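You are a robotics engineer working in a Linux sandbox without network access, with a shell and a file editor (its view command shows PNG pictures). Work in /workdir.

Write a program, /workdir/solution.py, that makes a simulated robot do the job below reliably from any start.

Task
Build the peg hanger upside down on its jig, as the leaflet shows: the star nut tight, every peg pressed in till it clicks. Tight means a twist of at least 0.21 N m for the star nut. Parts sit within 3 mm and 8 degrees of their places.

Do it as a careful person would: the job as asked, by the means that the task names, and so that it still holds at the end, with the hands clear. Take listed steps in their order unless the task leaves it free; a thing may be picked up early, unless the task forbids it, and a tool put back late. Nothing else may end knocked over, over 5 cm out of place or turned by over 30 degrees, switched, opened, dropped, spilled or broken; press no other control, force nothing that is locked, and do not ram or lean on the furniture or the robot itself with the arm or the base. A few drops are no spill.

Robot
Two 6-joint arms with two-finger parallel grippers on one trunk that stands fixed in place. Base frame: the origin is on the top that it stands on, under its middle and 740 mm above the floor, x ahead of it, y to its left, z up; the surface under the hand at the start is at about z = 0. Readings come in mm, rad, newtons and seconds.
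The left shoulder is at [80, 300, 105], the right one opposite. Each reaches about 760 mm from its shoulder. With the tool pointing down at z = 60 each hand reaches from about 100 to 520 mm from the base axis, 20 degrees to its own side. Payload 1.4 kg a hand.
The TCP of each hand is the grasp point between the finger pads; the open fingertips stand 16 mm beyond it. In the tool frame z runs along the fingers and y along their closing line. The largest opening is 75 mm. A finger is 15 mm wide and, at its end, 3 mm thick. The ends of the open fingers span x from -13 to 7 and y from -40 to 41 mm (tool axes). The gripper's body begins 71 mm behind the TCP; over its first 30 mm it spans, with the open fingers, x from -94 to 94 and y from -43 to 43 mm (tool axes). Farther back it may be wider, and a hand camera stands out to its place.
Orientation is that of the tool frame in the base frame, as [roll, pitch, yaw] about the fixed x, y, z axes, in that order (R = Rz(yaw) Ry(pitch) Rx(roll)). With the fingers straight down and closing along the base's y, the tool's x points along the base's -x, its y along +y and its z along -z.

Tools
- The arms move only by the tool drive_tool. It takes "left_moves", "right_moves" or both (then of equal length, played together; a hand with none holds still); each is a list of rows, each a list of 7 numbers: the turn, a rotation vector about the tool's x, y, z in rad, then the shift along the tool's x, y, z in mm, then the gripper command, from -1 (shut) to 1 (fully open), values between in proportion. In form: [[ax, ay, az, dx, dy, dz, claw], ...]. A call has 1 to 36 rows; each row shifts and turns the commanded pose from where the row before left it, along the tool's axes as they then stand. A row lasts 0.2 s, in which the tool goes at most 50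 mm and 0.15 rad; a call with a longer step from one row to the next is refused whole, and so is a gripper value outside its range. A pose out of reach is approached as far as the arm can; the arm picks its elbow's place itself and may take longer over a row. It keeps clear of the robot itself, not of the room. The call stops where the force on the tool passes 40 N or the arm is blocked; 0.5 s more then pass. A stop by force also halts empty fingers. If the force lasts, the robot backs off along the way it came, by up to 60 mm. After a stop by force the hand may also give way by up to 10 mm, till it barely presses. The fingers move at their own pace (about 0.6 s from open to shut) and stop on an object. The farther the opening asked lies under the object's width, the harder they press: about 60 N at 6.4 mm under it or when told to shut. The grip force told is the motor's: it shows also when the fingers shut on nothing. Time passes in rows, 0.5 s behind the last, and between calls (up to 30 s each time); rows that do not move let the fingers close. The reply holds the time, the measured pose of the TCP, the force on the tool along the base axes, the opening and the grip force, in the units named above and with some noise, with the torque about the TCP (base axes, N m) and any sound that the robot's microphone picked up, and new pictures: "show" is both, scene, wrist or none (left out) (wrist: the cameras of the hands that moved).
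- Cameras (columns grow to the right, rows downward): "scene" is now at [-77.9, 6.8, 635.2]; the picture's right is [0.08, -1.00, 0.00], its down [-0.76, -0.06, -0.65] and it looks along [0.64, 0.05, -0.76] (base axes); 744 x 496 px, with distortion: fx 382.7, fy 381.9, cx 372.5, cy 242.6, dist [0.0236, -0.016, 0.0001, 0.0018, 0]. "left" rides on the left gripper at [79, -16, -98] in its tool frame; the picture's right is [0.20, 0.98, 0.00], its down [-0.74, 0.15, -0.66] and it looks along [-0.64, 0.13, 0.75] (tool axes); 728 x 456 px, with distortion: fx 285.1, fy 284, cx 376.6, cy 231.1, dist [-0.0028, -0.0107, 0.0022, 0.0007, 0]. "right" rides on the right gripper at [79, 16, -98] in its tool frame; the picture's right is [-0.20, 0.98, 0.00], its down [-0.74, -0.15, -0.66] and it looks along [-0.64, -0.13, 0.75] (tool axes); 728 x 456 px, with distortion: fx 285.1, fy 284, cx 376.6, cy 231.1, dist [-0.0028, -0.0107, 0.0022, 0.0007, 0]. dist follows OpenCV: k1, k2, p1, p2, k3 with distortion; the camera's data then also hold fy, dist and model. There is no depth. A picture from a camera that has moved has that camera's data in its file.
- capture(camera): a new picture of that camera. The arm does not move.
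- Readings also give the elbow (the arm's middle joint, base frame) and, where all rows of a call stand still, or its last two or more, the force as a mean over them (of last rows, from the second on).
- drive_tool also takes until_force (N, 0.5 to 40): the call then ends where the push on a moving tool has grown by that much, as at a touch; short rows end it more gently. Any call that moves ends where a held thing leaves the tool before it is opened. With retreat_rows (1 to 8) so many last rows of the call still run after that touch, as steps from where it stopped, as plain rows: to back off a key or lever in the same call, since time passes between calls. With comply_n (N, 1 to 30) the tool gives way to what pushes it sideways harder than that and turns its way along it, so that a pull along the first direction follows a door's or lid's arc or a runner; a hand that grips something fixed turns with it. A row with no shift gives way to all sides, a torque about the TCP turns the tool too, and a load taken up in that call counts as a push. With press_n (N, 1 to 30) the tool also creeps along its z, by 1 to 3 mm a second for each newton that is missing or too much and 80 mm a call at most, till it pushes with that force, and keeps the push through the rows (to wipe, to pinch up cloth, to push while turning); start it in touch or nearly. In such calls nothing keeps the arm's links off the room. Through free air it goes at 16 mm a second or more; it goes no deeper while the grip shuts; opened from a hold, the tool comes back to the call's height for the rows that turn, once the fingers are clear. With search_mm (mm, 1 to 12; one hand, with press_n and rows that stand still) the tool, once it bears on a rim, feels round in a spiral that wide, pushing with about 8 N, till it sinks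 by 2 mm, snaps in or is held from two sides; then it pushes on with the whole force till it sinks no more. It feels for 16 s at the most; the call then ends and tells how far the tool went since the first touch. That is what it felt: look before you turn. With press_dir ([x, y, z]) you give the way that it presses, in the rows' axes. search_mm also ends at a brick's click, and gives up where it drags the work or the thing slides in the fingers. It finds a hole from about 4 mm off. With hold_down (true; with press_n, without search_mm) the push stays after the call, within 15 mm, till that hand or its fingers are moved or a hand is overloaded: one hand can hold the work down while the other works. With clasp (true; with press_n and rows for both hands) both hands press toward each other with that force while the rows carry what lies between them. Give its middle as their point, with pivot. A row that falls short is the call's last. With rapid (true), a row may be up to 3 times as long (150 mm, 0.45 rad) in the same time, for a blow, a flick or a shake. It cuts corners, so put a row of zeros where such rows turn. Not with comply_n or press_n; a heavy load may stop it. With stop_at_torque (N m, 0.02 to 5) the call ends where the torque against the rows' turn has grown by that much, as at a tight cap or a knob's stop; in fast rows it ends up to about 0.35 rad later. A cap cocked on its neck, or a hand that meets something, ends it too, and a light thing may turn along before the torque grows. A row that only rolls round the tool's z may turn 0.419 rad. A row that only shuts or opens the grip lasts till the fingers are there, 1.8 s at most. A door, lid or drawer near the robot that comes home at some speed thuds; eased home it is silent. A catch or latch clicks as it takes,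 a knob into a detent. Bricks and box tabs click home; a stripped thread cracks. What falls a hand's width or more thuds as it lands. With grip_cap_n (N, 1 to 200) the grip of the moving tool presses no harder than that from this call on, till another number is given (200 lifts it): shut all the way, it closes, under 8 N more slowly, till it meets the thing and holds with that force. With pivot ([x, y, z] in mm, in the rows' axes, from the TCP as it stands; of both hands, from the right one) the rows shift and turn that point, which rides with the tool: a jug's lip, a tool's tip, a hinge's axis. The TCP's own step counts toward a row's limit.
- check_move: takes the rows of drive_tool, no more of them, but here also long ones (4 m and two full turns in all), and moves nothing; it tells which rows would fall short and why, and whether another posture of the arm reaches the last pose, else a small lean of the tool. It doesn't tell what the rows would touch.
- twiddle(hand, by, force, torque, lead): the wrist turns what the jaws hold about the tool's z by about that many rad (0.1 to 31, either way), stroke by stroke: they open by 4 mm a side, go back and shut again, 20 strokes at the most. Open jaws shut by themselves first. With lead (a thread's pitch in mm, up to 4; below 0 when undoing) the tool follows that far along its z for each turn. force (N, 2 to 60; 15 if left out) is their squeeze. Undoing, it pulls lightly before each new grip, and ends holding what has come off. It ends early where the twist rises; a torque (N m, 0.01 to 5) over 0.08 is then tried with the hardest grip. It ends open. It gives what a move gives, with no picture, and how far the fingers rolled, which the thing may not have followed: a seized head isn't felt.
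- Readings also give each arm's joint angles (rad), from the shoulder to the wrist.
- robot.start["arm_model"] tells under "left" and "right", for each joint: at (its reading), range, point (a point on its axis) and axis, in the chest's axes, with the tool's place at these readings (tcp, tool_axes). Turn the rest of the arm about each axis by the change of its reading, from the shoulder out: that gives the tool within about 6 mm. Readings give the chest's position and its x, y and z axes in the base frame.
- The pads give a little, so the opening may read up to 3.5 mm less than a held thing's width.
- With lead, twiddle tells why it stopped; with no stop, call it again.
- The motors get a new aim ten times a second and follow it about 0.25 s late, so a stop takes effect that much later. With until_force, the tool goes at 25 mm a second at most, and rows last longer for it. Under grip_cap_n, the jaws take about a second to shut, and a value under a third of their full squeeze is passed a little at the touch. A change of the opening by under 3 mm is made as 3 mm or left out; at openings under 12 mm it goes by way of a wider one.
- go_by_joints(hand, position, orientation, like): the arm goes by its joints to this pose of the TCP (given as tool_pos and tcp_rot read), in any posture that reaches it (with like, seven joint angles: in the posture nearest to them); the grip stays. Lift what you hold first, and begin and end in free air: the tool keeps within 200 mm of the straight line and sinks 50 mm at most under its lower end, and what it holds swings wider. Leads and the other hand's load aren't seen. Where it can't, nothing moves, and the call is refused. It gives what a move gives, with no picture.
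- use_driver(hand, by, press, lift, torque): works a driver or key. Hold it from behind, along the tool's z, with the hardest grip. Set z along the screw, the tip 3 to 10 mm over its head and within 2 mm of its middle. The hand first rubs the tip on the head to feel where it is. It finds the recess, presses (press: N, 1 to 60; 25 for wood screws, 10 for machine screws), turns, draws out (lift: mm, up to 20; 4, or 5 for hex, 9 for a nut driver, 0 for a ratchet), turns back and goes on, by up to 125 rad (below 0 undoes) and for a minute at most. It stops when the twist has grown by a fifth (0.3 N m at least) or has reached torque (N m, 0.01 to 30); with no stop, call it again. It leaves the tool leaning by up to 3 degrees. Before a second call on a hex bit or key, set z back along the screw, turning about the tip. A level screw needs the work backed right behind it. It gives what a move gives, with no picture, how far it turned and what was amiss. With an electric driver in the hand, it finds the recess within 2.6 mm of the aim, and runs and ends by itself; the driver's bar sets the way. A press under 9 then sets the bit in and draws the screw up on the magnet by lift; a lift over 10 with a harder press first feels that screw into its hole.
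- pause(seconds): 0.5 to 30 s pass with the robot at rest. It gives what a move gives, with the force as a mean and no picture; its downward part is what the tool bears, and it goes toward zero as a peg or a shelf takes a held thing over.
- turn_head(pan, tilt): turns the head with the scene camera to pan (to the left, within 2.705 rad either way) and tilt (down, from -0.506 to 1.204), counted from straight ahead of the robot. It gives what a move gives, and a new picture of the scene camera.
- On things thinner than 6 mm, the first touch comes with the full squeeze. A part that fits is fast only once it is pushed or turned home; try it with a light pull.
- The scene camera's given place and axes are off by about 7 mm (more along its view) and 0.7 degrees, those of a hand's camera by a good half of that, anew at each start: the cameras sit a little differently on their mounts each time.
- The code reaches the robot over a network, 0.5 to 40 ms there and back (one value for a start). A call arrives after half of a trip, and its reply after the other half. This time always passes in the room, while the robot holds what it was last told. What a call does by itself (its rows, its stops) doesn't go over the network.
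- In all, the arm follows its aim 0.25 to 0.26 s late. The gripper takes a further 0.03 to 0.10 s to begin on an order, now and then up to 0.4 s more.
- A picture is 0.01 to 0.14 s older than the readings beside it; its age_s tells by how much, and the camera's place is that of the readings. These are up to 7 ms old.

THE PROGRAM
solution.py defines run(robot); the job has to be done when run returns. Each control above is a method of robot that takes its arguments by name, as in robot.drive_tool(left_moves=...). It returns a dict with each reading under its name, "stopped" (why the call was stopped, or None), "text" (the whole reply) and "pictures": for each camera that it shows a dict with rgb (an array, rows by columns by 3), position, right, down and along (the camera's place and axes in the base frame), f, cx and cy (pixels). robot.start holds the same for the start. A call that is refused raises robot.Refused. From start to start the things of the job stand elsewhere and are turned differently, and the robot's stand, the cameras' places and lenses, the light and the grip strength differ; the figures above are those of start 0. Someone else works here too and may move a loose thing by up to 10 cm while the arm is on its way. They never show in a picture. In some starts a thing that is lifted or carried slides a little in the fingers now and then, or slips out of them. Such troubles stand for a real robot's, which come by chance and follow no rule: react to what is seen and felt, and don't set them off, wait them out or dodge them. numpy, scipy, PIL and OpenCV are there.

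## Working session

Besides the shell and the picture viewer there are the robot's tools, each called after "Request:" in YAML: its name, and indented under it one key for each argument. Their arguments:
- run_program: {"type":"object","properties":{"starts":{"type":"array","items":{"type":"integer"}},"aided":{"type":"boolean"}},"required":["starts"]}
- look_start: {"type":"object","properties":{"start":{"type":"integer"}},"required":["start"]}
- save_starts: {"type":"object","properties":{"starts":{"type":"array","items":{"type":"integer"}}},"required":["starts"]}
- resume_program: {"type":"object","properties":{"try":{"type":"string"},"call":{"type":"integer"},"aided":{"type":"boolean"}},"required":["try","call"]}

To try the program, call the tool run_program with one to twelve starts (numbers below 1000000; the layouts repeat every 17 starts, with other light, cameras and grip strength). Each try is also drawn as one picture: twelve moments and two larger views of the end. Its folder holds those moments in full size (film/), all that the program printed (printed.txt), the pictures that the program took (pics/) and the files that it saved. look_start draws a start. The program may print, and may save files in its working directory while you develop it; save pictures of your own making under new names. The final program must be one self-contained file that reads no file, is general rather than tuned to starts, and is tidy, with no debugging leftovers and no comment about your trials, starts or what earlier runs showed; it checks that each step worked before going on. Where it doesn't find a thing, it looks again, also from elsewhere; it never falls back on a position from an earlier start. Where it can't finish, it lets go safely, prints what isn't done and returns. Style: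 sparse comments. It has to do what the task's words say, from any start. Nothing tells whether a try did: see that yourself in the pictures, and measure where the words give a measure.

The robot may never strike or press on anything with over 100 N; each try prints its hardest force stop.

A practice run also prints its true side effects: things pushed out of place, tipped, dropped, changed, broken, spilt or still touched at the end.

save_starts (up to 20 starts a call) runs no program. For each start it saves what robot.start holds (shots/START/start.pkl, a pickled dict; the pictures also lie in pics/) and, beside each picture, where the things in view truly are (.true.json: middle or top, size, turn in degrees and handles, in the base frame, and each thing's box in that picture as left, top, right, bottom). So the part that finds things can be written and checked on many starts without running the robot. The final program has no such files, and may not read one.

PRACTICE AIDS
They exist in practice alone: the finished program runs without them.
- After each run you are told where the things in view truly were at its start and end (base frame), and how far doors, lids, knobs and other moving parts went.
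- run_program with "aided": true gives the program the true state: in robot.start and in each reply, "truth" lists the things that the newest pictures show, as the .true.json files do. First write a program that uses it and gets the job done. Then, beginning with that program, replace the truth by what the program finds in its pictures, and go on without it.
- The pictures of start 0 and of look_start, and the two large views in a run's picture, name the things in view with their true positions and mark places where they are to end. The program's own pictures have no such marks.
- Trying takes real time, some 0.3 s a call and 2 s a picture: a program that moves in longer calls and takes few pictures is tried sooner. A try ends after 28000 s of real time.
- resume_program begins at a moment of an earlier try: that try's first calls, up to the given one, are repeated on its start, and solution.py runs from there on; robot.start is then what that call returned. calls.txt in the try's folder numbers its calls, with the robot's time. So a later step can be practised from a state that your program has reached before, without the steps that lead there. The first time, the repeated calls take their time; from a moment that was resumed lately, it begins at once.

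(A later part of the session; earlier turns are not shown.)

```bash
cd /workdir && wc -l src/*.py dev/*.py && cat build.sh && cat src/e_plan.py
```

```text
   172 src/a_geom.py
   233 src/b_shapes.py
   323 src/c_vision.py
   303 src/d_arm.py
   219 src/e_plan.py
   357 src/f_eyes.py
   310 src/g_job.py
   388 src/h_main.py
    45 dev/base0.py
    45 dev/bundle.py
    13 dev/crop.py
    13 dev/drift.py
    16 dev/e1.py
    21 dev/e2.py
    15 dev/e3.py
    29 dev/e4.py
    18 dev/e5.py
    28 dev/e6.py
    13 dev/e7.py
    21 dev/e8.py
    18 dev/e9.py
     2 dev/full.py
    62 dev/kin.py
    34 dev/kin0.py
    36 dev/lay.py
    27 dev/lint.py
    63 dev/mock.py
    67 dev/models.py
    15 dev/mont.py
    13 dev/p1.py
    16 dev/p2.py
    25 dev/p3.py
    71 dev/pegfit.py
    17 dev/selfc.py
    12 dev/show.py
    18 dev/surv.py
   112 dev/trace.py
    18 dev/util.py
     8 dev/views.py
    43 dev/vu.py
  3259 total
#!/bin/bash
# build.sh [experiment.py]
cd /workdir
if [ -n "$1" ]; then cat src/*.py dev/trace.py "$1" > solution.py; else cat src/*.py > solution.py; fi
python -c "compile(open('/workdir/solution.py').read(),'s','exec')"


# ---------------------------------------------------------------- planning

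class Thing:
    """Something on the table. Its state is fixed, loose, lost, held or placed; level is the height at which it rests."""

    def __init__(self, kind, T, state='loose'):
        self.kind, self.shape, self.T, self.state = kind, SHAPES[kind], T, state
        self.checked = self.fell = False
        self.level, self.base, self.home = T[2, 3], None, None
        self.tries = []

    @property
    def middle(self):
        return apply(self.T, self.shape.middle)

    @property
    def resting(self):
        return self.T if self.fell or self.level is None else upright(*self.T[:2, 3], self.level, yaw_of(self.T))

    def dislike(self, arm, grasp):
        """A cost that grows with each earlier try to take the thing in much the same way."""
        return 4 * sum(hand == arm.hand and np.sum(R * grasp.T[:3, :3]) > 2.9 for hand, R in self.tries)


class Grasp:
    """Where the TCP lies in a part's axes, how wide the part is there, and how little that is liked."""

    def __init__(self, point, heading, lean, width, cost=0., spare=17., roll=0.):
        R = pointing(heading, lean) @ rz(roll)
        self.T, self.width, self.lean = pose(point - R @ [-1, 0, 6], R), width, lean
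        self.opening, self.cost = width + spare, cost


def lowest_grip(lean):
    """The lowest that the middle of the pads may be over a surface."""
    return 1.5 + 10 * np.cos(lean) + max(8 * np.sin(lean), -12 * np.sin(lean))


def grasps_of(kind):
    leans = np.r_[-30, -20, -10, 0:51:5] * DEG
    if kind == 'bar':
        return [Grasp((x, 0, lowest_grip(lean)), heading, lean, 16, cost + abs(lean - .1) * 3 + heading * .2)
                for x, cost in ((36, 0), (48, .3), (80, 1.5)) for heading in (0, np.pi) for lean in leans[1:]]
    if kind in ('disc', 'nut'):
        floor, width = (4.6, 26) if kind == 'disc' else (0, 33)
        return [Grasp((0, 0, floor + lowest_grip(lean)), heading, lean, width, abs(lean - .2) * 3)
                for heading in np.arange(12) * 30 * DEG for lean in leans]
    height = PEG_HEIGHT[kind]
    deep = [((0, 0, z * height), lean, cost, 17) for lean in leans for z, cost in ((.4, 0), (.56, .5))]
    shallow = [((-4, 0, z * height), lean * DEG, 3, 12) for lean, z in ((0, .66), (35, .45), (45, .45), (50, .45))]
    return [Grasp(rz(heading) @ point, heading, lean, width, cost + more + abs(lean - .3) * 3, spare)
            for heading, width, more in zip(np.arange(4) * np.pi / 2, (16, PEG_WIDTH[kind]) * 2, (.5, 0) * 2)
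            for point, lean, cost, spare in deep + shallow]


def odd_grasps_of(kind):
    """Grasps that are only good for moving a part to a better place or posture."""
    if kind == 'bar':
        return [Grasp((x, 0, lowest_grip(lean)), heading, lean, 16, 2, 13)
                for x in (0, 15, 100) for heading in (0, np.pi) for lean in np.arange(-30, 51, 15) * DEG]
    if kind == 'nut':
        return [Grasp((0, 0, 11), k * np.pi / 6, lean * DEG, 33) for k in range(12) for lean in (70, 90, 110, 135, 160)]
    return [Grasp(rz(k * np.pi / 2) @ (-4, 0, .45 * PEG_HEIGHT[kind]), k * np.pi / 2, lean * DEG, PEG_WIDTH[kind] if k % 2 else 16, 0, 14)
            for k in range(4) for lean in (65, 80, 100, 115, 130) if kind in PEG_HEIGHT]


def touches_of(kind):
    """Poses of the shut fingers with their tips just over the top of a part."""
    points = dict(bar=[(x, 0, BAR_TOP) for x in (15, 40, 90, 105)], disc=at_level(ring(31, 12), 4.6), nut=[(0, 0, NUT_TOP)])
    postures = [(lean, 0) for lean in (-20, -10, 5, 20, 35, 45)] + list(itertools.product((25, 55), (90, -90)))
    tips, touches = at_level(oblong(-6, 6, -3, 3), 7.5), []
    for point, heading, (lean, roll) in itertools.product(points.get(kind, ()), np.arange(12) * np.pi / 6, np.radians(postures)):
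        corners = tips @ (pointing(heading, lean) @ rz(roll)).T
        lowest = corners[np.argsort(corners[:, 2])[:2]].mean(0)
        touches.append(Grasp(point + UP * 2 - lowest, heading, lean, 0, abs(lean) + abs(roll), 0, roll))
    return touches


COUNT = dict(bar=4, disc=1, nut=1, yellow=4, red=4, green=1)
GRASPS = {kind: grasps_of(kind) for kind in COUNT}
ENTRY = dict(bar=PLATE_Z + PIN_HEIGHT - BAR_SEAT, disc=STUD_Z - DISC_SEAT, nut=STUD_Z - NUT_SEAT,
             **{colour: STEM for colour in PEG_HEIGHT})
HOPELESS = 1000.


def clear_above(kind):
    """How far a hand rises to be clear of a part that it has let go."""
    return 22 + PEG_HEIGHT.get(kind, 20) * .7


def approach(arm, goal, grasp, kind, rise, obstacles):
    """The cost of coming down onto a TCP pose, the last rise mm without turning, and the gaps on that way."""
    path = [inverse(arm.hand, shifted(goal, UP * z)) for z in (0, rise / 2, rise)]
    room = min(map(arm.room, path))
    if room < 0.06 or kind in PEG_HEIGHT and rise > STEM + 5 and arm.room(path[0] + 34 * press_lead(arm.hand, path[0])) < .03:
        return None
    over = arm.lifted(path[-1], goal[2, 3] + max(rise, clear_above(kind)))
    if over is None:
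        return None
    both = np.vstack([hand_balls(arm.hand, grasp.opening), hand_balls(arm.hand, grasp.width)[:2 * len(FINGER_BALLS)]])
    # The fingertips are meant to come close to what the part lies on.
    both[:, 3] += np.where(both[:, 2] > 10, -3, np.where(both[:, 2] < -80, 4, 0))
    gaps = np.min([obstacles.gaps(arm_balls(arm.hand, q, both)) for q in (*path, (path[-1] + over) / 2, over)], 0)
    reach = norm(goal[:2, 3] - BASE[arm.hand][:2])
    return 0.1 / room + (reach / 450) ** 2 + 5 * (reach < 125) + 2 * max(abs(path[0][5]) - 1.2, 0) + abs(path[0][4]), gaps


def crowding(gap):
    return HOPELESS if gap < 1.5 else 8 / gap


class Options:
    """The ways in which each of some (arm, grasp) pairs can get at each of some places of a kind of part.
    A place is a list of poses that are as good as each other."""

    def __init__(self, keys, kind, places, rise, others):
        stand_ins = [Thing(kind, choices[0]) for choices in places]
        obstacles, self.ways = Obstacles(others + stand_ins), [[] for _ in places]
        for (arm, grasp), (i, choices) in itertools.product(keys, enumerate(places)):
            for T in choices:
                way = approach(arm, T @ grasp.T, grasp, kind, rise, obstacles)
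                if way:
                    cost, gaps = way
                    fixed = min(gaps[-1], *gaps[:len(others)])
                    if crowding(fixed) < HOPELESS:
                        self.ways[i].append(((arm, grasp), T, cost, fixed, gaps[len(others):-1]))

    def costs(self, i=0, present=()):
        """The cost and pose for each (arm, grasp) at place i, when the places in present are taken by parts."""
        found = {}
        for key, T, cost, fixed, gaps in self.ways[i]:
            cost += crowding(min([fixed] + [gaps[k] for k in present if k != i]))
            if cost < found.get(key, (HOPELESS,))[0]:
                found[key] = cost, T
        return found


def cheapest(ways):
    """The cost, (arm, grasp) and pose of the best of some ways."""
    return min([(cost + key[1].cost, key, T) for key, (cost, T) in ways.items()], key=lambda way: way[0], default=(HOPELESS, None, None))


def pick_rise(kind):
    return STEM + 4 if kind in PEG_HEIGHT else 6


def plan_step(arms, parts, seats, others):
    """The first move of the cheapest order that brings the parts to the seats: (part, seat's number, arm, grasp).
    Arm and grasp are None if no single grasp will do."""
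    kind = parts[0].kind
    keys = list(itertools.product(arms, GRASPS[kind]))
    picks = Options(keys, kind, [[part.T] for part in parts], pick_rise(kind), others)
    places = Options(keys, kind, seats, ENTRY[kind] + 9, others)

    @functools.cache
    def best(loose, free):
        if not loose:
            return 0, None
        moves, taken = [], set(range(len(seats))) - free
        for (i, pick), (j, place) in itertools.product([(i, picks.costs(i, loose)) for i in loose],
                                                       [(j, places.costs(j, taken)) for j in free]):
            direct = [(pick[key][0] + place[key][0] + key[1].cost + parts[i].dislike(*key), key)
                      for key in pick if key in place]
            detour = 40 + sum(min([cost for cost, _ in side.values()], default=200) for side in (pick, place))
            cost, key = min(direct + [(detour + len(loose) / 100, (None, None))], key=lambda move: move[0])
            moves.append((cost + best(loose - {i}, free - {j})[0], (parts[i], j, *key)))
        return min(moves, key=lambda move: move[0])
    return best(frozenset(range(len(parts))), frozenset(range(len(seats))))


def path_margin(arm, path, obstacles, on_tool):
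    """The least gap along a path of joint angles, less what is wanted there: more, the farther from its ends."""
    samples = [a + (b - a) * k for a, b in zip(path, path[1:])
               for k in np.linspace(0, 1, int(np.abs(b - a).max() / 0.035) + 2)]
    balls = [arm_balls(arm.hand, q, on_tool) for q in samples]
    gaps = np.array([min(obstacles.gaps(b).min(), 3 * fold_gap(arm.hand, q) - 25) for b, q in zip(balls, samples)])
    run = np.r_[0, np.cumsum([norm(b[0, :3] - a[0, :3]) for a, b in zip(balls, balls[1:])])]
    wanted = np.minimum(24, np.minimum(gaps[0] + .15 * run, gaps[-1] + .15 * (run[-1] - run)) - 2)
    return np.min(gaps - wanted), gaps[len(gaps) // 8:-len(gaps) // 8].min(initial=99)


def paths(arm, start, goal):
    """Paths of joint angles that rise, cross over and come down: the plain ones first."""
    top, dice = max(forward(arm.hand, q)[2, 3] for q in (start, goal)), np.random.default_rng(0)
    for inward, z in [(0, 0)] + list(itertools.product((0, 70, 150), top + np.array([0, 30, 60, 100, 150, 210]))):
        yield [start, arm.lifted(start, z, inward), arm.lifted(goal, z, inward), goal]
    for _ in range(120):
        z, aside = top + dice.uniform(0, 150), dice.normal(0, .2, (2, 6)) * [1, .5, .5, .5, 1, 2] * dice.uniform(0, 1, (2, 1))
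        yield [start, arm.lifted(start + aside[0], z), arm.lifted(goal + aside[1], z), goal]


def route(arm, goal, obstacles):
    """A path of joint angles to the goal, over the things on the table, and the step in which to follow it."""
    on_tool, tried = arm.on_tool(), []
    for path in paths(arm, arm.q, goal):
        if all(q is not None and arm.room(q) > .01 for q in path[1:-1]):
            margin, least = path_margin(arm, path, obstacles, on_tool)
            if margin >= 0:
                return path[1:], 38.
            tried.append((margin, least, path[1:]))
    _, least, path = max(tried, key=lambda entry: entry[0], default=(0, 0, None))
    if least < 3:
        raise Trouble(f'no free way for the {arm.hand} arm')
    return path, 12.


def viewpoint(arm, target, obstacles, distance, swing=0., gap=25.):
    """Joint angles from which the hand's camera sees the target from about that far, as steeply as it can."""
    radial = np.arctan2(*(target - BASE[arm.hand])[1::-1])
    sight = np.array([-np.sin(19 * DEG), .1 * SIDE[arm.hand], np.cos(19 * DEG)])
    options = itertools.product(np.arange(0, 61, 4), (0, 20, -20, 40, -40, 65, -65), (0, 25, 50, 90, 140, 200))
    for lean, turn, extra in sorted(options, key=lambda o: o[0] + .6 * abs(o[1]) + .35 * o[2]):
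        R = pointing(radial + swing + turn * DEG, lean * DEG)
        q = inverse(arm.hand, pose(target - R @ (arm.camera_seat[:3, 3] + sight * (distance + extra)), R))
        if arm.room(q) > 0.06 and obstacles.gaps(arm_balls(arm.hand, q, arm.on_tool())).min() > gap:
            return lean + .35 * extra + norm(target - BASE[arm.hand]) / 30, q
    return HOPELESS, None
```

```bash
cd /workdir && cat src/g_job.py
```

```text
# ---------------------------------------------------------------- handling parts

def name_of(kind):
    return dict(bar='hanger arm', disc='lock disc', nut='star nut').get(kind, kind + ' peg')


def tip_of(arm):
    """The point of the held part that enters its seat, in the tool's axes."""
    return apply(arm.hold, UP * -STEM * (arm.held.kind in PEG_HEIGHT))


def held_key(arm):
    grasp = Grasp(np.zeros(3), 0, 0, arm.gap + 1.5, spare=14)
    grasp.T = inv(arm.hold)
    return arm, grasp


class Handler(Bench):
    """Finds parts, takes them up and sets them down."""

    def view_of(self, target, distance, swing=0.):
        """Brings the camera of the better placed hand over a point; returns that arm."""
        (_, q), arm = min([(viewpoint(arm, target, Obstacles(self.standing()), distance, swing), arm)
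                           for arm in self.arms], key=lambda entry: entry[0][0])
        self.take_turn(arm)
        arm.open(Arm.WIDEST)
        self.go(arm, q)
        return arm

    def hand_search_view(self, arm):
        view, _ = self.look(arm)
        view.T = arm.T @ arm.mount
        return view

    def rests(self, part):
        if not part.fell:
            return [np.eye(4)]
        lying = [shifted(rest, UP * z) for rest in rests_of(part.kind) for z in (0, STAND_TOP, JIG_Z + 3)]
        return lying + [pose(UP * STAND_TOP)] * (part.kind in PEG_HEIGHT)

    def inspect(self, part):
        """Looks at a loose part from near by; tells whether it is there."""
        found = False
        for distance, swing in ((185, 0), (170, .7), (170, -.7)):
            arm = self.view_of(part.middle, distance, swing)
            if part.fell or swing and not found:
                part.state = 'lost'
                for seen in self.spot(self.hand_search_view(arm), part.kind, 1, part.middle, 50, self.rests(part)):
                    part.T = seen.T
                part.state = 'loose'
            body = self.look(arm)[1].get(part)
            found = body is not None and body.found(25)
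            if part.checked:
                break
        part.checked, part.state = found, 'loose' if found else 'lost'
        return found

    def search_views(self, part):
        """Views that may show a lost part, each with the middle and the reach of the area to search."""
        if part.fell:
            below = part.middle * [1, 1, 0] + UP * 40
            yield self.hand_search_view(self.view_of(below, 260)), below, 200
        for arm in self.arms:
            self.park(arm)
        for view in self.scene_views():
            self.align_scene(view)
            yield view, self.hub[:3, 3], 600
        for target in at_level(ring(230, 8, self.hub[:2, 3]), 0):
            if self.on_table(target) and any(viewpoint(arm, target, Obstacles(self.standing()), 280)[1] is not None for arm in self.arms):
                yield self.hand_search_view(self.view_of(target, 280)), target, 260

    def seek(self, part):
        """Finds a part that is not where it was thought to be."""
        last, tried = part.T, []
        for view, near, within in self.search_views(part):
            if part.kind in PEG_HEIGHT and not part.fell:
                if not self.follow_stand(view):
                    continue
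                if norm(offset(last, part.T) * [1, 1, 1, 50, 50, 50]) > 10:
                    return
                part.state, part.fell = 'lost', True
            for found in self.spot(view, part.kind, 2, near, within, self.rests(part)):
                if all(norm(found.middle - place) > 25 for place in tried):
                    tried.append(found.middle)
                    part.T, part.state, part.checked = found.T, 'loose', False
                    if self.inspect(part):
                        return
                    break
        part.T, part.fell = last, True
        raise Trouble(f'the {name_of(part.kind)} is not to be found')

    def see_again(self, arm, part):
        body = self.look(arm)[1].get(part)
        if part.state == 'loose' and not (body and body.found(25)):
            part.state = 'lost'
            raise Trouble(f'the {name_of(part.kind)} is not where it was')

    def reach_round(self, arm, part, grasp, place=None):
        """Brings the open fingers round a part, or round the place (a function) where it ought to be."""
        def goal(height=0.):
            return shifted((place() if place else part.T) @ grasp.T, UP * height)

        def over(height):
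            return arm.lifted(inverse(arm.hand, goal()), goal(height)[2, 3])
        part.tries.append((arm.hand, grasp.T[:3, :3]))
        self.take_turn(arm)
        arm.open(grasp.opening)
        clear = clear_above(part.kind)
        if part.state == 'loose':
            self.go(arm, over(85))
            self.see_again(arm, part)
            arm.follow([over(85), over(clear)], 20)
        else:
            self.go(arm, over(clear))
        self.see_again(arm, part)
        self.busy = arm
        arm.follow([over(clear), over((clear + 13) / 2), over(13)], 10)
        for height in (8, 4, 0):
            arm.track(goal(height))
        arm.settle(goal(), .9)

    def withdraw(self, arm, rise):
        self.busy = None
        arm.follow([arm.lifted(arm.q, arm.T[2, 3] + z) for z in (10, 25, rise + 15)], 10)

    def pick(self, arm, part, grasp):
        self.reach_round(arm, part, grasp)
        start, hold = arm.T, inv(arm.T) @ part.T
        arm.shut()
        if abs(arm.gap - grasp.width + 1.5) > 4:
            part.checked = False
            raise Trouble(f'missed the {name_of(part.kind)}')
        arm.held, arm.hold, part.state = part, hold, 'held'
        if part.kind in PEG_HEIGHT and tilt_of(part.T) < .2:
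            part.home = inv(self.all('stand')[0].resting) @ upright(*part.T[:2, 3], STAND_TOP, yaw_of(part.T))
            arm.slide(shifted(start, UP * (STEM + 4)), 5)
        arm.follow([arm.lifted(arm.q, start[2, 3] + 45)], 15)
        self.busy = None
        self.see_hold(arm, [1.5, 1.5, 1.5, .03, .05, .03])

    def see_hold(self, arm, slack=None):
        """Looks with a hand that holds a part, and looks harder if the part has slid in the fingers."""
        view, bodies = self.look(arm, slack)
        if bodies[arm.held].support > .62:
            return
        trials = []
        for x, z, turn in itertools.product((0, -5, 5), (0, -5, 5), (0, -.15, .15, -.35, .35)):
            body = self.held_body(arm, pose((x, 0, z), ry(turn)) @ arm.hold, [4, .7, 4, .03, .15, .03])
            fit(view, [body], (10, 5, 3), steady=True)
            trials.append(body)
        best = max(trials, key=lambda body: body.support * body.seen ** .3)
        if best.found() and best.support > bodies[arm.held].support + .05:
            arm.hold = arm.mount @ best.T
        elif bodies[arm.held].support < .35:
            raise Trouble(f'cannot make out the {name_of(arm.held.kind)} in the hand')

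    def tool_for(self, arm, T, height=0.):
        return shifted(T, UP * height) @ inv(arm.hold)

    def height(self, arm, T):
        return (arm.T @ arm.hold - T)[2, 3]

    def bring_over(self, arm, place, entry):
        """Brings the held part just over the pose that the function place tells, from entry mm above it."""
        near = inverse(arm.hand, self.tool_for(arm, place(), entry + 9))
        self.go(arm, arm.lifted(near, forward(arm.hand, near)[2, 3] + 25))
        self.see_hold(arm)
        self.busy = arm
        arm.slide(self.tool_for(arm, place(), entry + 12), 8)
        for height in (9, 6.5, 4):
            arm.track(self.tool_for(arm, place(), entry + height))
        self.see_hold(arm)

    def hover(self, arm, T, tolerance=.6):
        """Holds the part just over the mouth of its seat."""
        goal = self.tool_for(arm, T, ENTRY[arm.held.kind] + 2.5)
        if self.height(arm, T) < ENTRY[arm.held.kind] + 1:
            arm.track(shifted(arm.T, UP * (goal - arm.T)[2, 3]), 0)
        arm.track(goal)
        arm.settle(goal, tolerance, tip_of(arm), 4)

    def dab(self, arm, T):
        """Sets the part lightly on the mouth of its seat; returns the seat as the part then tells it."""
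        for depth, gain in ((.5, .5), (3, .2), (5.5, 0)):
            arm.track(self.tool_for(arm, T, ENTRY[arm.held.kind] - depth), gain, upward=0)
        return shifted(T, (arm.T @ arm.hold - T)[:3, 3] * [.6, .6, 0])

    def touch_beside(self, arm, place):
        """Sets a peg's stem down beside its hole, which tells how far from the camera the peg is."""
        for _ in range(3):
            sight = (place() - arm.T @ arm.mount)[:3, 3]
            beside = shifted(place(), unit(np.cross(sight, UP)) * (STEM_RADIUS[arm.held.kind] + 2))
            self.hover(arm, beside, 1.2)
            self.dab(arm, beside)
            self.look(arm)
            tip = apply(arm.T, tip_of(arm))
            sight = unit(tip - (arm.T @ arm.mount)[:3, 3])
            farther = (place()[2, 3] - tip[2]) / sight[2]
            arm.hold = inv(arm.T) @ shifted(arm.T @ arm.hold, sight * np.clip(farther, -5, 5))
            if abs(farther) < 4:
                break

    def feel_in(self, arm, T):
        """Dabs the held part on its seat and around it till it sinks in, then lowers it; returns the height left."""
        entry = ENTRY[arm.held.kind]
        for step in at_level(np.vstack([(0, 0), ring(1.3, 6), ring(2.5, 10)]), 0):
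            self.hover(arm, shifted(T, step))
            found = self.dab(arm, shifted(T, step))
            if self.height(arm, T) < entry - 2.8:
                for height in [*np.arange(entry - 8, 0, -5), -1.5, -3]:
                    arm.track(self.tool_for(arm, found, height), .2, upward=0)
                    if self.height(arm, T) > max(height, 0) + 3.5:
                        break
                break
        return self.height(arm, T)

    def let_go(self, arm, state):
        part, arm.held = arm.held, None
        part.T, part.state, part.fell, part.level = arm.T @ arm.hold, state, False, None
        arm.open(arm.gap + 14)
        self.withdraw(arm, clear_above(part.kind))

    def resting_places(self, part, rests):
        """Free poses in which a part could be set down: in holes of the stand, and on the table."""
        stand, obstacles = self.all('stand')[0].resting, Obstacles(self.standing(part))
        holes = [stand @ peg.home for peg in self.all(part.kind) if peg.home is not None]
        holes = [T for T in holes if all(norm((t.T - T)[:3, 3]) > 12 for t in self.standing(part) if t.kind in PEG_HEIGHT)]
        spots = [BASE[hand] + rz(SIDE[hand] * angle * DEG) @ (r, 0, 0)
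                 for hand in HANDS for angle in range(-75, 46, 20) for r in (200, 280, 360)]
        spots = [spot for spot in spots if self.on_table(spot) and obstacles.gaps(np.r_[spot + UP * 60, 0][None]).min() > 59]
        spots = sorted(spots, key=lambda spot: norm(spot - part.middle))[:8]
        yaws, middle = np.arange(8) * np.pi / 4, part.shape.middle
        lying = [upright(*spot, yaw) @ shifted(rest, apply(rest, middle) * [-1, -1, 0])
                 for spot in spots for yaw in yaws for rest in rests]
        return ([T @ upright(0, 0, 0, yaw) for T in holes for yaw in yaws]
                + [T for T in lying if obstacles.gaps(moved_balls(T, part.shape.balls))[:-1].min() > 12])

    def put_down(self, arm, T):
        part = arm.held
        standing = part.kind in PEG_HEIGHT and tilt_of(T) < .2
        ground = self.all('stand' if standing else 'jig')[0]
        within = inv(ground.resting) @ T

        def place():
            return ground.resting @ within
        self.bring_over(arm, place, STEM * standing)
        if not standing:
            for height in (1.5, -1.5):
                arm.track(self.tool_for(arm, place(), height), .3, upward=0)
        else:
            self.touch_beside(arm, place)
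            if self.feel_in(arm, place()) > 4:
                min([peg for peg in self.all(part.kind) if peg.home is not None], key=lambda peg: norm((peg.home - within)[:3, 3])).home = None
                raise Trouble(f'the {name_of(part.kind)} does not go into the stand')
        self.let_go(arm, 'loose')
        part.T, part.level, part.fell, part.checked = place(), T[2, 3], tilt_of(T) > .2, False

    def ways(self, keys, part, T):
        ways = Options(keys, part.kind, [[T]], pick_rise(part.kind), self.standing(part)).costs()
        return {key: (cost + part.dislike(*key), T) for key, (cost, T) in ways.items()}

    def best_rest(self, part, keys, onward, rests=None):
        """Where to set a part down by one of the keys (a dict of ways), so that one of the onward ones can take it."""
        best = HOPELESS, None, None
        for T in self.resting_places(part, rests or rests_of(part.kind)):
            cost, key, _ = cheapest({key: (way[0] + keys[key][0], T) for key, way in self.ways(keys, part, T).items()})
            if cost < best[0]:
                otherwise = 100 + 100 * tilt_of(T) + 200 * (tilt_of(T) > tilt_of(part.T) - .5)
                best = min(best, (cost + min(cheapest(self.ways(onward, part, T))[0], otherwise), key, T), key=lambda way: way[0])
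        return best

    def all_keys(self, part):
        return list(itertools.product(self.arms, GRASPS[part.kind] + odd_grasps_of(part.kind)))

    def make_way(self, part, onward):
        """Moves a part to where one of the onward (arm, grasp) pairs can take it."""
        cost, key, T = self.best_rest(part, self.ways(self.all_keys(part), part, part.T), onward)
        if cost > 100 and tilt_of(part.T) < .2 and self.drag(part, onward):
            return
        if key is None:
            raise Trouble(f'no hand can get at the {name_of(part.kind)}')
        self.pick(key[0], part, key[1])
        self.put_down(key[0], T)

    def drag(self, part, onward):
        """Draws a part over the table with the tips of the shut fingers, if that is of use."""
        def merit(T):
            return min(cheapest(self.ways(onward, part, T))[0], 20 + cheapest(self.ways(self.all_keys(part), part, T))[0])
        obstacles, balls = Obstacles(self.standing(part)), moved_balls(part.T, part.shape.balls)
        gaps = np.minimum(obstacles.gaps(balls), 10) - 1
        shifts = [d for d in at_level(np.vstack([ring(r, 12) for r in (45, 80, 120)]), 0) if self.on_table(part.middle + d)
                  and all(np.all(obstacles.gaps(balls + np.r_[k * d, 0]) > gaps) for k in (.2, .4, .6, .8, 1))]
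        costs = [merit(shifted(part.T, d)) + norm(d) / 40 for d in shifts]
        touches = self.ways(list(itertools.product(self.arms, touches_of(part.kind))), part, part.T)
        for cost, d in sorted(zip(costs, shifts), key=lambda entry: entry[0]):
            there = self.ways(touches, part, shifted(part.T, d))
            _, key, _ = cheapest({key: (way[0] + touches[key][0], None) for key, way in there.items()})
            if key and cost < HOPELESS:
                arm, touch = key
                self.reach_round(arm, part, touch)
                start = shifted(part.T @ touch.T, -2 * UP)
                path = [inverse(arm.hand, shifted(start, d * k)) for k in np.linspace(0, 1, 8)]
                arm.follow([q + 6 * press_lead(arm.hand, q) for q in path], 6)
                part.T, part.checked = shifted(part.T, d), False
                arm.follow(path[-1:], 8)
                self.withdraw(arm, 30)
                return True
        return False
```

```bash
cd /workdir && cat src/h_main.py
```

```text
# ---------------------------------------------------------------- the nut

class Spanner:
    """A hand that turns the nut, stroke by stroke."""
    TIGHT = .6

    def __init__(self, job):
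        self.job, self.nut, self.hub_yaws = job, job.all('nut')[0], []
        obstacles, ways = Obstacles(job.standing(self.nut)), []
        for self.arm, self.lean in itertools.product(job.arms, np.arange(10, 41, 5) * DEG):
            radial = np.arctan2(*(job.hub[:3, 3] - BASE[self.arm.hand])[1::-1])
            headings = radial + np.arange(-120, 121, 10) * DEG
            costs = np.array([self.cost(heading, obstacles) for heading in headings])
            for span in (6, 12, 18):
                for k in range(span + 1, len(costs) - 1):
                    cost = costs[k - span - 1:k + 2].max() + 60 / span + 8 * self.lean
                    ways.append((cost, self.arm, self.lean, headings[k], headings[k - span]))
        cost, self.arm, self.lean, self.first, self.last = min(ways, key=lambda way: way[0])
        if cost > HOPELESS:
            raise Trouble('no hand can turn the star nut')
        self.heading = self.start()

    @property
    def height(self):
        return self.nut.T[2, 3] - NUT_SEAT

    def grasp(self, heading):
        return Grasp((0, 0, 12), heading, self.lean, 33)

    def place(self):
        return pose(self.job.hub[:3, 3] * [1, 1, 0] + UP * self.nut.T[2, 3])

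    def tool(self, heading, rise=0.):
        return shifted(self.place() @ self.grasp(heading).T, UP * rise)

    def cost(self, heading, obstacles):
        way = approach(self.arm, self.tool(heading), self.grasp(heading), 'nut', 6, obstacles)
        return way[0] + crowding(way[1].min()) if way else HOPELESS

    def start(self):
        """The heading at which the pads lie flat on two of the nut's lobes each."""
        return self.first + 10 * DEG - (self.first - yaw_of(self.nut.T) - 20 * DEG) % (60 * DEG)

    def get_on(self):
        self.heading = self.start()
        self.job.reach_round(self.arm, self.nut, self.grasp(self.heading), self.place)

    def get_off(self):
        self.job.withdraw(self.arm, clear_above('nut'))
        self.job.look(self.arm)

    def swing(self, heading, rise=0.):
        count = int(abs(heading - self.heading) / .124) + 1
        between = np.linspace(self.heading, heading, count + 1)[1:]
        self.heading = heading
        return self.arm.follow([inverse(self.arm.hand, self.tool(h, rise)) for h in between], 16)

    def twist(self, reply):
        return reply[self.arm.hand + '_moment'][2]

    def stroke(self, push):
        """One stroke, cut short where the twist shows that the nut is tight; tells whether it is."""
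        near = self.height < 2
        self.swing(self.start())
        self.arm.settle(self.tool(self.heading), .8 if near else 1.6)
        self.arm.shut()
        if not 27 < self.arm.gap < 38:
            raise Trouble('missed the star nut')
        twist = 0.
        while self.heading > self.last + 1e-3:
            turn = -min((60 if not near else 20 if twist < .25 else 6) * DEG, self.heading - self.last)
            self.nut.T = self.nut.T @ upright(0, 0, PITCH * turn / (2 * np.pi), turn)
            twist = self.twist(self.swing(self.heading + turn, -push))
            if twist > self.TIGHT and np.mean([self.twist(self.job.link.call('pause', seconds=.5)) for _ in range(2)]) > self.TIGHT - .05:
                return True
        return False

    def ease(self):
        """Takes the twist off the wrist."""
        self.arm.play([self.arm.aim + (self.arm.reading - self.arm.aim) * k for k in (.5, 1)])
        self.heading += apart(self.tool(self.heading), self.arm.T)[5]

    def screw(self, height):
        """Screws the nut down to a height, or till it is tight: then it stays gripped."""
        push = .8
        for number in range(45):
            if self.height < height:
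                return False
            before = self.height
            if self.stroke(push):
                self.ease()
                return True
            if self.height < 2:
                self.ease()
            self.arm.open(50)
            if number % 4 == 0 or self.height < 2.5:
                self.job.look(self.arm)
                self.hub_yaws.append(yaw_of(inv(self.job.jig) @ self.job.hub))
                push = 3. if self.height > max(before + .5, 5) else .8
        raise Trouble('the star nut does not get tight')

    def square(self):
        """Turns the whole hanger by its tight nut till it lies square on the jig."""
        for _ in range(4):
            self.job.look(self.arm)
            off = self.job.askew()
            if abs(off) < .4 * DEG:
                break
            before = self.arm.T
            for _ in range(2):
                self.arm.track(self.place() @ upright(0, 0, 0, -off) @ inv(self.place()) @ before, .5)
            self.job.turn_hanger(apart(before, self.arm.T)[5])
        self.ease()


# ---------------------------------------------------------------- the job

class Job(Handler):
    def __init__(self, robot):
        super().__init__(robot)
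        self.calibrated, self.tight, self.seat, self.tries = [], False, None, 0

    def seats(self, kind):
        """The free seats for a kind of part, each as the list of poses in which the part may sit there."""
        if kind == 'bar':
            seats = [[self.hub @ T @ upright(PIN_AT, 0, BAR_SEAT)] for T in QUARTERS]
        elif kind in SOCKET_AT:
            seats = [[bar.T @ upright(SOCKET_AT[kind], 0, SOCKET_TOP, yaw) for yaw in (0, np.pi)] for bar in self.all('bar')]
        elif kind == 'green':
            seats = [[pose(apply(self.all('nut')[0].T, UP * NUT_TOP), self.hub[:3, :3]) @ T for T in QUARTERS]]
        else:
            z = NUT_SEAT if kind == 'nut' else DISC_SEAT
            seats = [[self.hub @ upright(0, 0, z, yaw * DEG) for yaw in range(0, 360, 20)]]
        return [seat for seat in seats if all(norm((t.T - seat[0])[:2, 3]) > 12 for t in self.all(kind, 'placed'))]

    def seat_near(self, kind, T):
        """The seat's pose that is most like T."""
        return min(itertools.chain(*self.seats(kind)), key=lambda S: norm(offset(S, T) * [1, 1, 1, 20, 20, 20]))

    def seat_ways(self, keys, part):
        seats = self.seats(part.kind)
        options = Options(keys, part.kind, seats, ENTRY[part.kind] + 9, self.standing(part))
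        return [options.costs(j) for j in range(len(seats))]

    def onward_keys(self, part):
        return list(dict.fromkeys(itertools.chain(*self.seat_ways(list(itertools.product(self.arms, GRASPS[part.kind])), part))))

    def fetch(self, kind):
        """Takes up the next part of a kind, or does what has to come before that."""
        for part in self.all(kind, 'lost'):
            return self.seek(part)
        parts, seats = self.all(kind, 'loose'), self.seats(kind)
        for part in parts:
            if not part.checked and not self.inspect(part):
                raise Trouble(f'the {name_of(kind)} is not where it seemed to be')
        _, (part, j, arm, grasp) = plan_step(self.arms, parts, seats, self.standing(*parts))
        self.seat, self.tries = seats[j][0][:3, 3], 0
        if arm is None:
            return self.make_way(part, self.onward_keys(part))
        self.pick(arm, part, grasp)

    def set_aside(self, arm, anyhow=False):
        """Puts the held part down where it can be taken afresh; if need be, in a posture in which it will not stay."""
        part = arm.held
        rests = [resting_on_table(part.kind, turn(a * DEG)) for turn in (rx, ry) for a in (-50, -20, 20, 50)] if anyhow else None
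        _, _, T = self.best_rest(part, {held_key(arm): (0, None)}, self.onward_keys(part), rests)
        if T is None:
            raise Trouble(f'no place to put the {name_of(arm.held.kind)} down')
        self.put_down(arm, T)

    def mount(self, arm):
        """Puts the held part in its seat."""
        part, self.tries = arm.held, self.tries + 1
        ways = [cheapest(ways) for ways in self.seat_ways([held_key(arm)], part) if ways]
        if not ways or self.tries > 3:
            return self.set_aside(arm)
        chosen = min(ways, key=lambda way: norm(way[2][:3, 3] - self.seat))[2]

        def place():
            return self.seat_near(part.kind, chosen)
        self.bring_over(arm, place, ENTRY[part.kind])
        if part.kind in PEG_HEIGHT:
            self.press_in(arm, self.find_mouth(arm, place))
        elif self.feel_in(arm, place()) > (ENTRY['nut'] - 3.5 if part.kind == 'nut' else 3):
            raise Trouble(f'the {name_of(part.kind)} does not go down on its seat')
        seat = place()
        self.let_go(arm, 'placed')
        if part.kind in PEG_HEIGHT:
            base = min(self.all('nut' if part.kind == 'green' else 'bar'), key=lambda t: norm(t.middle - part.middle))
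            part.T = pose(seat[:3, 3], part.T[:3, :3])
            part.base = base, inv(base.T) @ part.T
        else:
            self.confirm(arm, part, seat)
            part.level = None if part.kind == 'nut' else seat[2, 3]

    def confirm(self, arm, part, seat):
        """Sees that a part that has been let go is in its seat."""
        for swing in (0, .6, -.6):
            if swing:
                arm = self.view_of(part.middle, 170, swing)
            body = self.look(arm)[1].get(part)
            if body and body.found(25) and norm((part.T - seat)[:2, 3]) < 6 and tilt_of(part.T) < 7 * DEG:
                return
        part.state, part.fell = 'lost', True
        raise Trouble(f'the {name_of(part.kind)} did not stay in its seat')

    # -------- the pegs

    def find_mouth(self, arm, place):
        """Dabs the peg on its socket and around it till the stem lies lower than on the rim.
        On the rim it skids away from the wrist, so the nearer side comes first."""
        self.touch_beside(arm, place)
        touches, nearer = [arm.reading], rz(np.arctan2(*-arm.T[1::-1, 2]))
        for step in at_level(np.vstack([(0, 0), (1, 0), (0, 0), ring(1.2, 5)[1:], (2.4, 0)]), 0) @ nearer.T:
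            self.hover(arm, shifted(place(), step), 1.5)
            self.look(arm, [.03] * 3 + [.001] * 3)
            arm.settle(self.tool_for(arm, shifted(place(), step), STEM + 2.5), .45, tip_of(arm), 4)
            found = self.dab(arm, shifted(place(), step))
            rim = np.mean(sorted(apply(arm.pose_at(reading), tip_of(arm))[2] for reading in touches)[-2:])
            if apply(arm.T, tip_of(arm))[2] < rim - .7:
                return found
            touches.append(arm.reading)
        raise Trouble(f'the {name_of(arm.held.kind)} does not find its socket')

    def press(self, arm, T, most):
        """Presses the held peg straight down, ever harder, till it clicks; tells whether it did."""
        def resting():
            return arm.as_read(inverse(arm.hand, self.tool_for(arm, T, max(self.height(arm, T), 0))))
        clicked = False
        for force in range(5, most + 1, 3):
            reply = arm.play(arm.rows_to([resting() + force * press_lead(arm.hand, arm.q)], 20))
            clicked = bool(re.search('heard:.*(snap|click)', reply['text']))
            if clicked or fell_short(reply):
                break
        for _ in range(2):
            arm.play(arm.rows_to([resting()], 8))
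        return clicked

    def press_in(self, arm, T):
        for most in (29, 38, 44):
            if self.press(arm, T, most):
                return
            if self.height(arm, T) > STEM - 3.5:
                break
        if self.height(arm, T) > 1.5:
            raise Trouble(f'the {name_of(arm.held.kind)} does not click in')

    # -------- the nut and the bars under it

    def turn_hanger(self, angle):
        turn = self.hub @ upright(0, 0, 0, angle) @ inv(self.hub)
        for thing in self.things:
            if thing.state == 'placed':
                thing.T = turn @ thing.T

    def crooked(self, bar):
        """How far a bar is turned from where it should lie before tightening, which drags it a little."""
        return wrap(yaw_of(bar.T) - yaw_of(self.hub), np.pi / 2) - .4 * DEG

    def askew(self):
        """How far the bars, taken together, are turned from the jig's rails."""
        return np.mean([wrap(np.arctan2(*apply(inv(self.jig) @ bar.T, (120, 0, 0))[1::-1]), np.pi / 2) for bar in self.all('bar')])

    def straighten(self, bar):
        """Lines a bar up with the hub, between fingers that are closed to its width."""
        def place():
            return bar.T @ upright(0, 0, 0, -self.crooked(bar))
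        grasps = [Grasp((x, 0, lowest_grip(lean) + 1), heading, lean, 23, abs(lean - .1) * 3)
                  for x in (85, 100) for heading in (0, np.pi) for lean in np.arange(-20, 51, 10) * DEG]
        _, key, _ = cheapest(self.ways(list(itertools.product(self.arms, grasps)), bar, place()))
        if key is None:
            return
        arm, grasp = key
        self.reach_round(arm, bar, grasp, place)
        arm.open(16)
        arm.play([arm.aim])
        for _ in range(4):
            bar.T = place()
            self.look(arm)
            if abs(self.crooked(bar)) < .45 * DEG:
                break
            goal = place() @ inv(bar.T) @ arm.T
            arm.track(goal, 0)
            arm.settle(goal, .35, tries=2)
        arm.open(grasp.opening)
        self.withdraw(arm, clear_above('bar'))

    def tighten(self):
        spanner, hub = Spanner(self), self.all('hub')[0]
        spanner.get_on()
        tight = spanner.screw(1.2)
        if not tight:
            spanner.get_off()
            if spanner.hub_yaws:
                hub.T = upright(*hub.T[:2, 3], 0, yaw_of(self.jig) + np.median(spanner.hub_yaws[-7:]))
            hub.state = 'fixed'
            try:
                for bar in self.all('bar'):
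                    if abs(self.crooked(bar)) > .7 * DEG:
                        self.straighten(bar)
            finally:
                hub.state = 'placed'
            spanner.get_on()
            tight = spanner.screw(-3)
        if tight:
            spanner.square()
        spanner.arm.open(50)
        spanner.get_off()
        self.tight = tight and spanner.height < 2.5
        if not self.tight:
            raise Trouble('the star nut is not tight down on the disc')
        spanner.nut.level = NUT_SEAT + .3

    # -------- the whole

    def get_ready(self):
        if not self.things:
            self.find_jig()
        if self.table is None:
            for arm in self.arms:
                self.park(arm)
            self.survey()
        for arm in self.arms[::-1]:
            if arm not in self.calibrated:
                self.calibrate(arm)
                self.calibrated.append(arm)
        self.all('hub')[0].state = 'placed'

    def left_to_do(self):
        steps = []
        for kind, count in COUNT.items():
            steps += [kind] * (count - len(self.all(kind, 'placed'))) + ['tighten'] * (kind == 'nut' and not self.tight)
        return steps

    def advance(self):
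        step, holder = self.left_to_do()[0], next((arm for arm in self.arms if arm.held), None)
        if len(self.calibrated) < len(self.arms):
            self.get_ready()
        elif holder:
            self.mount(holder)
        elif step == 'tighten':
            self.tighten()
        else:
            self.fetch(step)

    def back_off(self):
        """Takes a hand that is among things up into free air."""
        arm = self.busy
        if arm:
            if not arm.held:
                arm.open(min(arm.gap + 14, 50) if arm.claw < -.5 else arm.gap)
            self.withdraw(arm, 45)

    def build(self):
        left, patience = None, 0
        while self.left_to_do():
            patience = patience - 1 if self.left_to_do() == left else 30
            left = self.left_to_do()
            if patience < 0:
                break
            try:
                self.back_off()
                self.advance()
            except Trouble as trouble:
                print('Trying again:', trouble)
                patience -= 2

    def finish(self):
        for anyhow, arm in itertools.product((False, True, True), self.arms):
            try:
                self.back_off()
                if arm.held:
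                    self.set_aside(arm, anyhow)
                self.park(arm)
            except Trouble as trouble:
                print('While clearing up:', trouble)
        left = ['tightening the star nut' if step == 'tighten' else name_of(step) for step in self.left_to_do()]
        print('Not done: ' + ', '.join(left) if left else 'The peg hanger is built.')


def run(robot):
    job = Job(robot)
    try:
        job.build()
    finally:
        job.finish()
```

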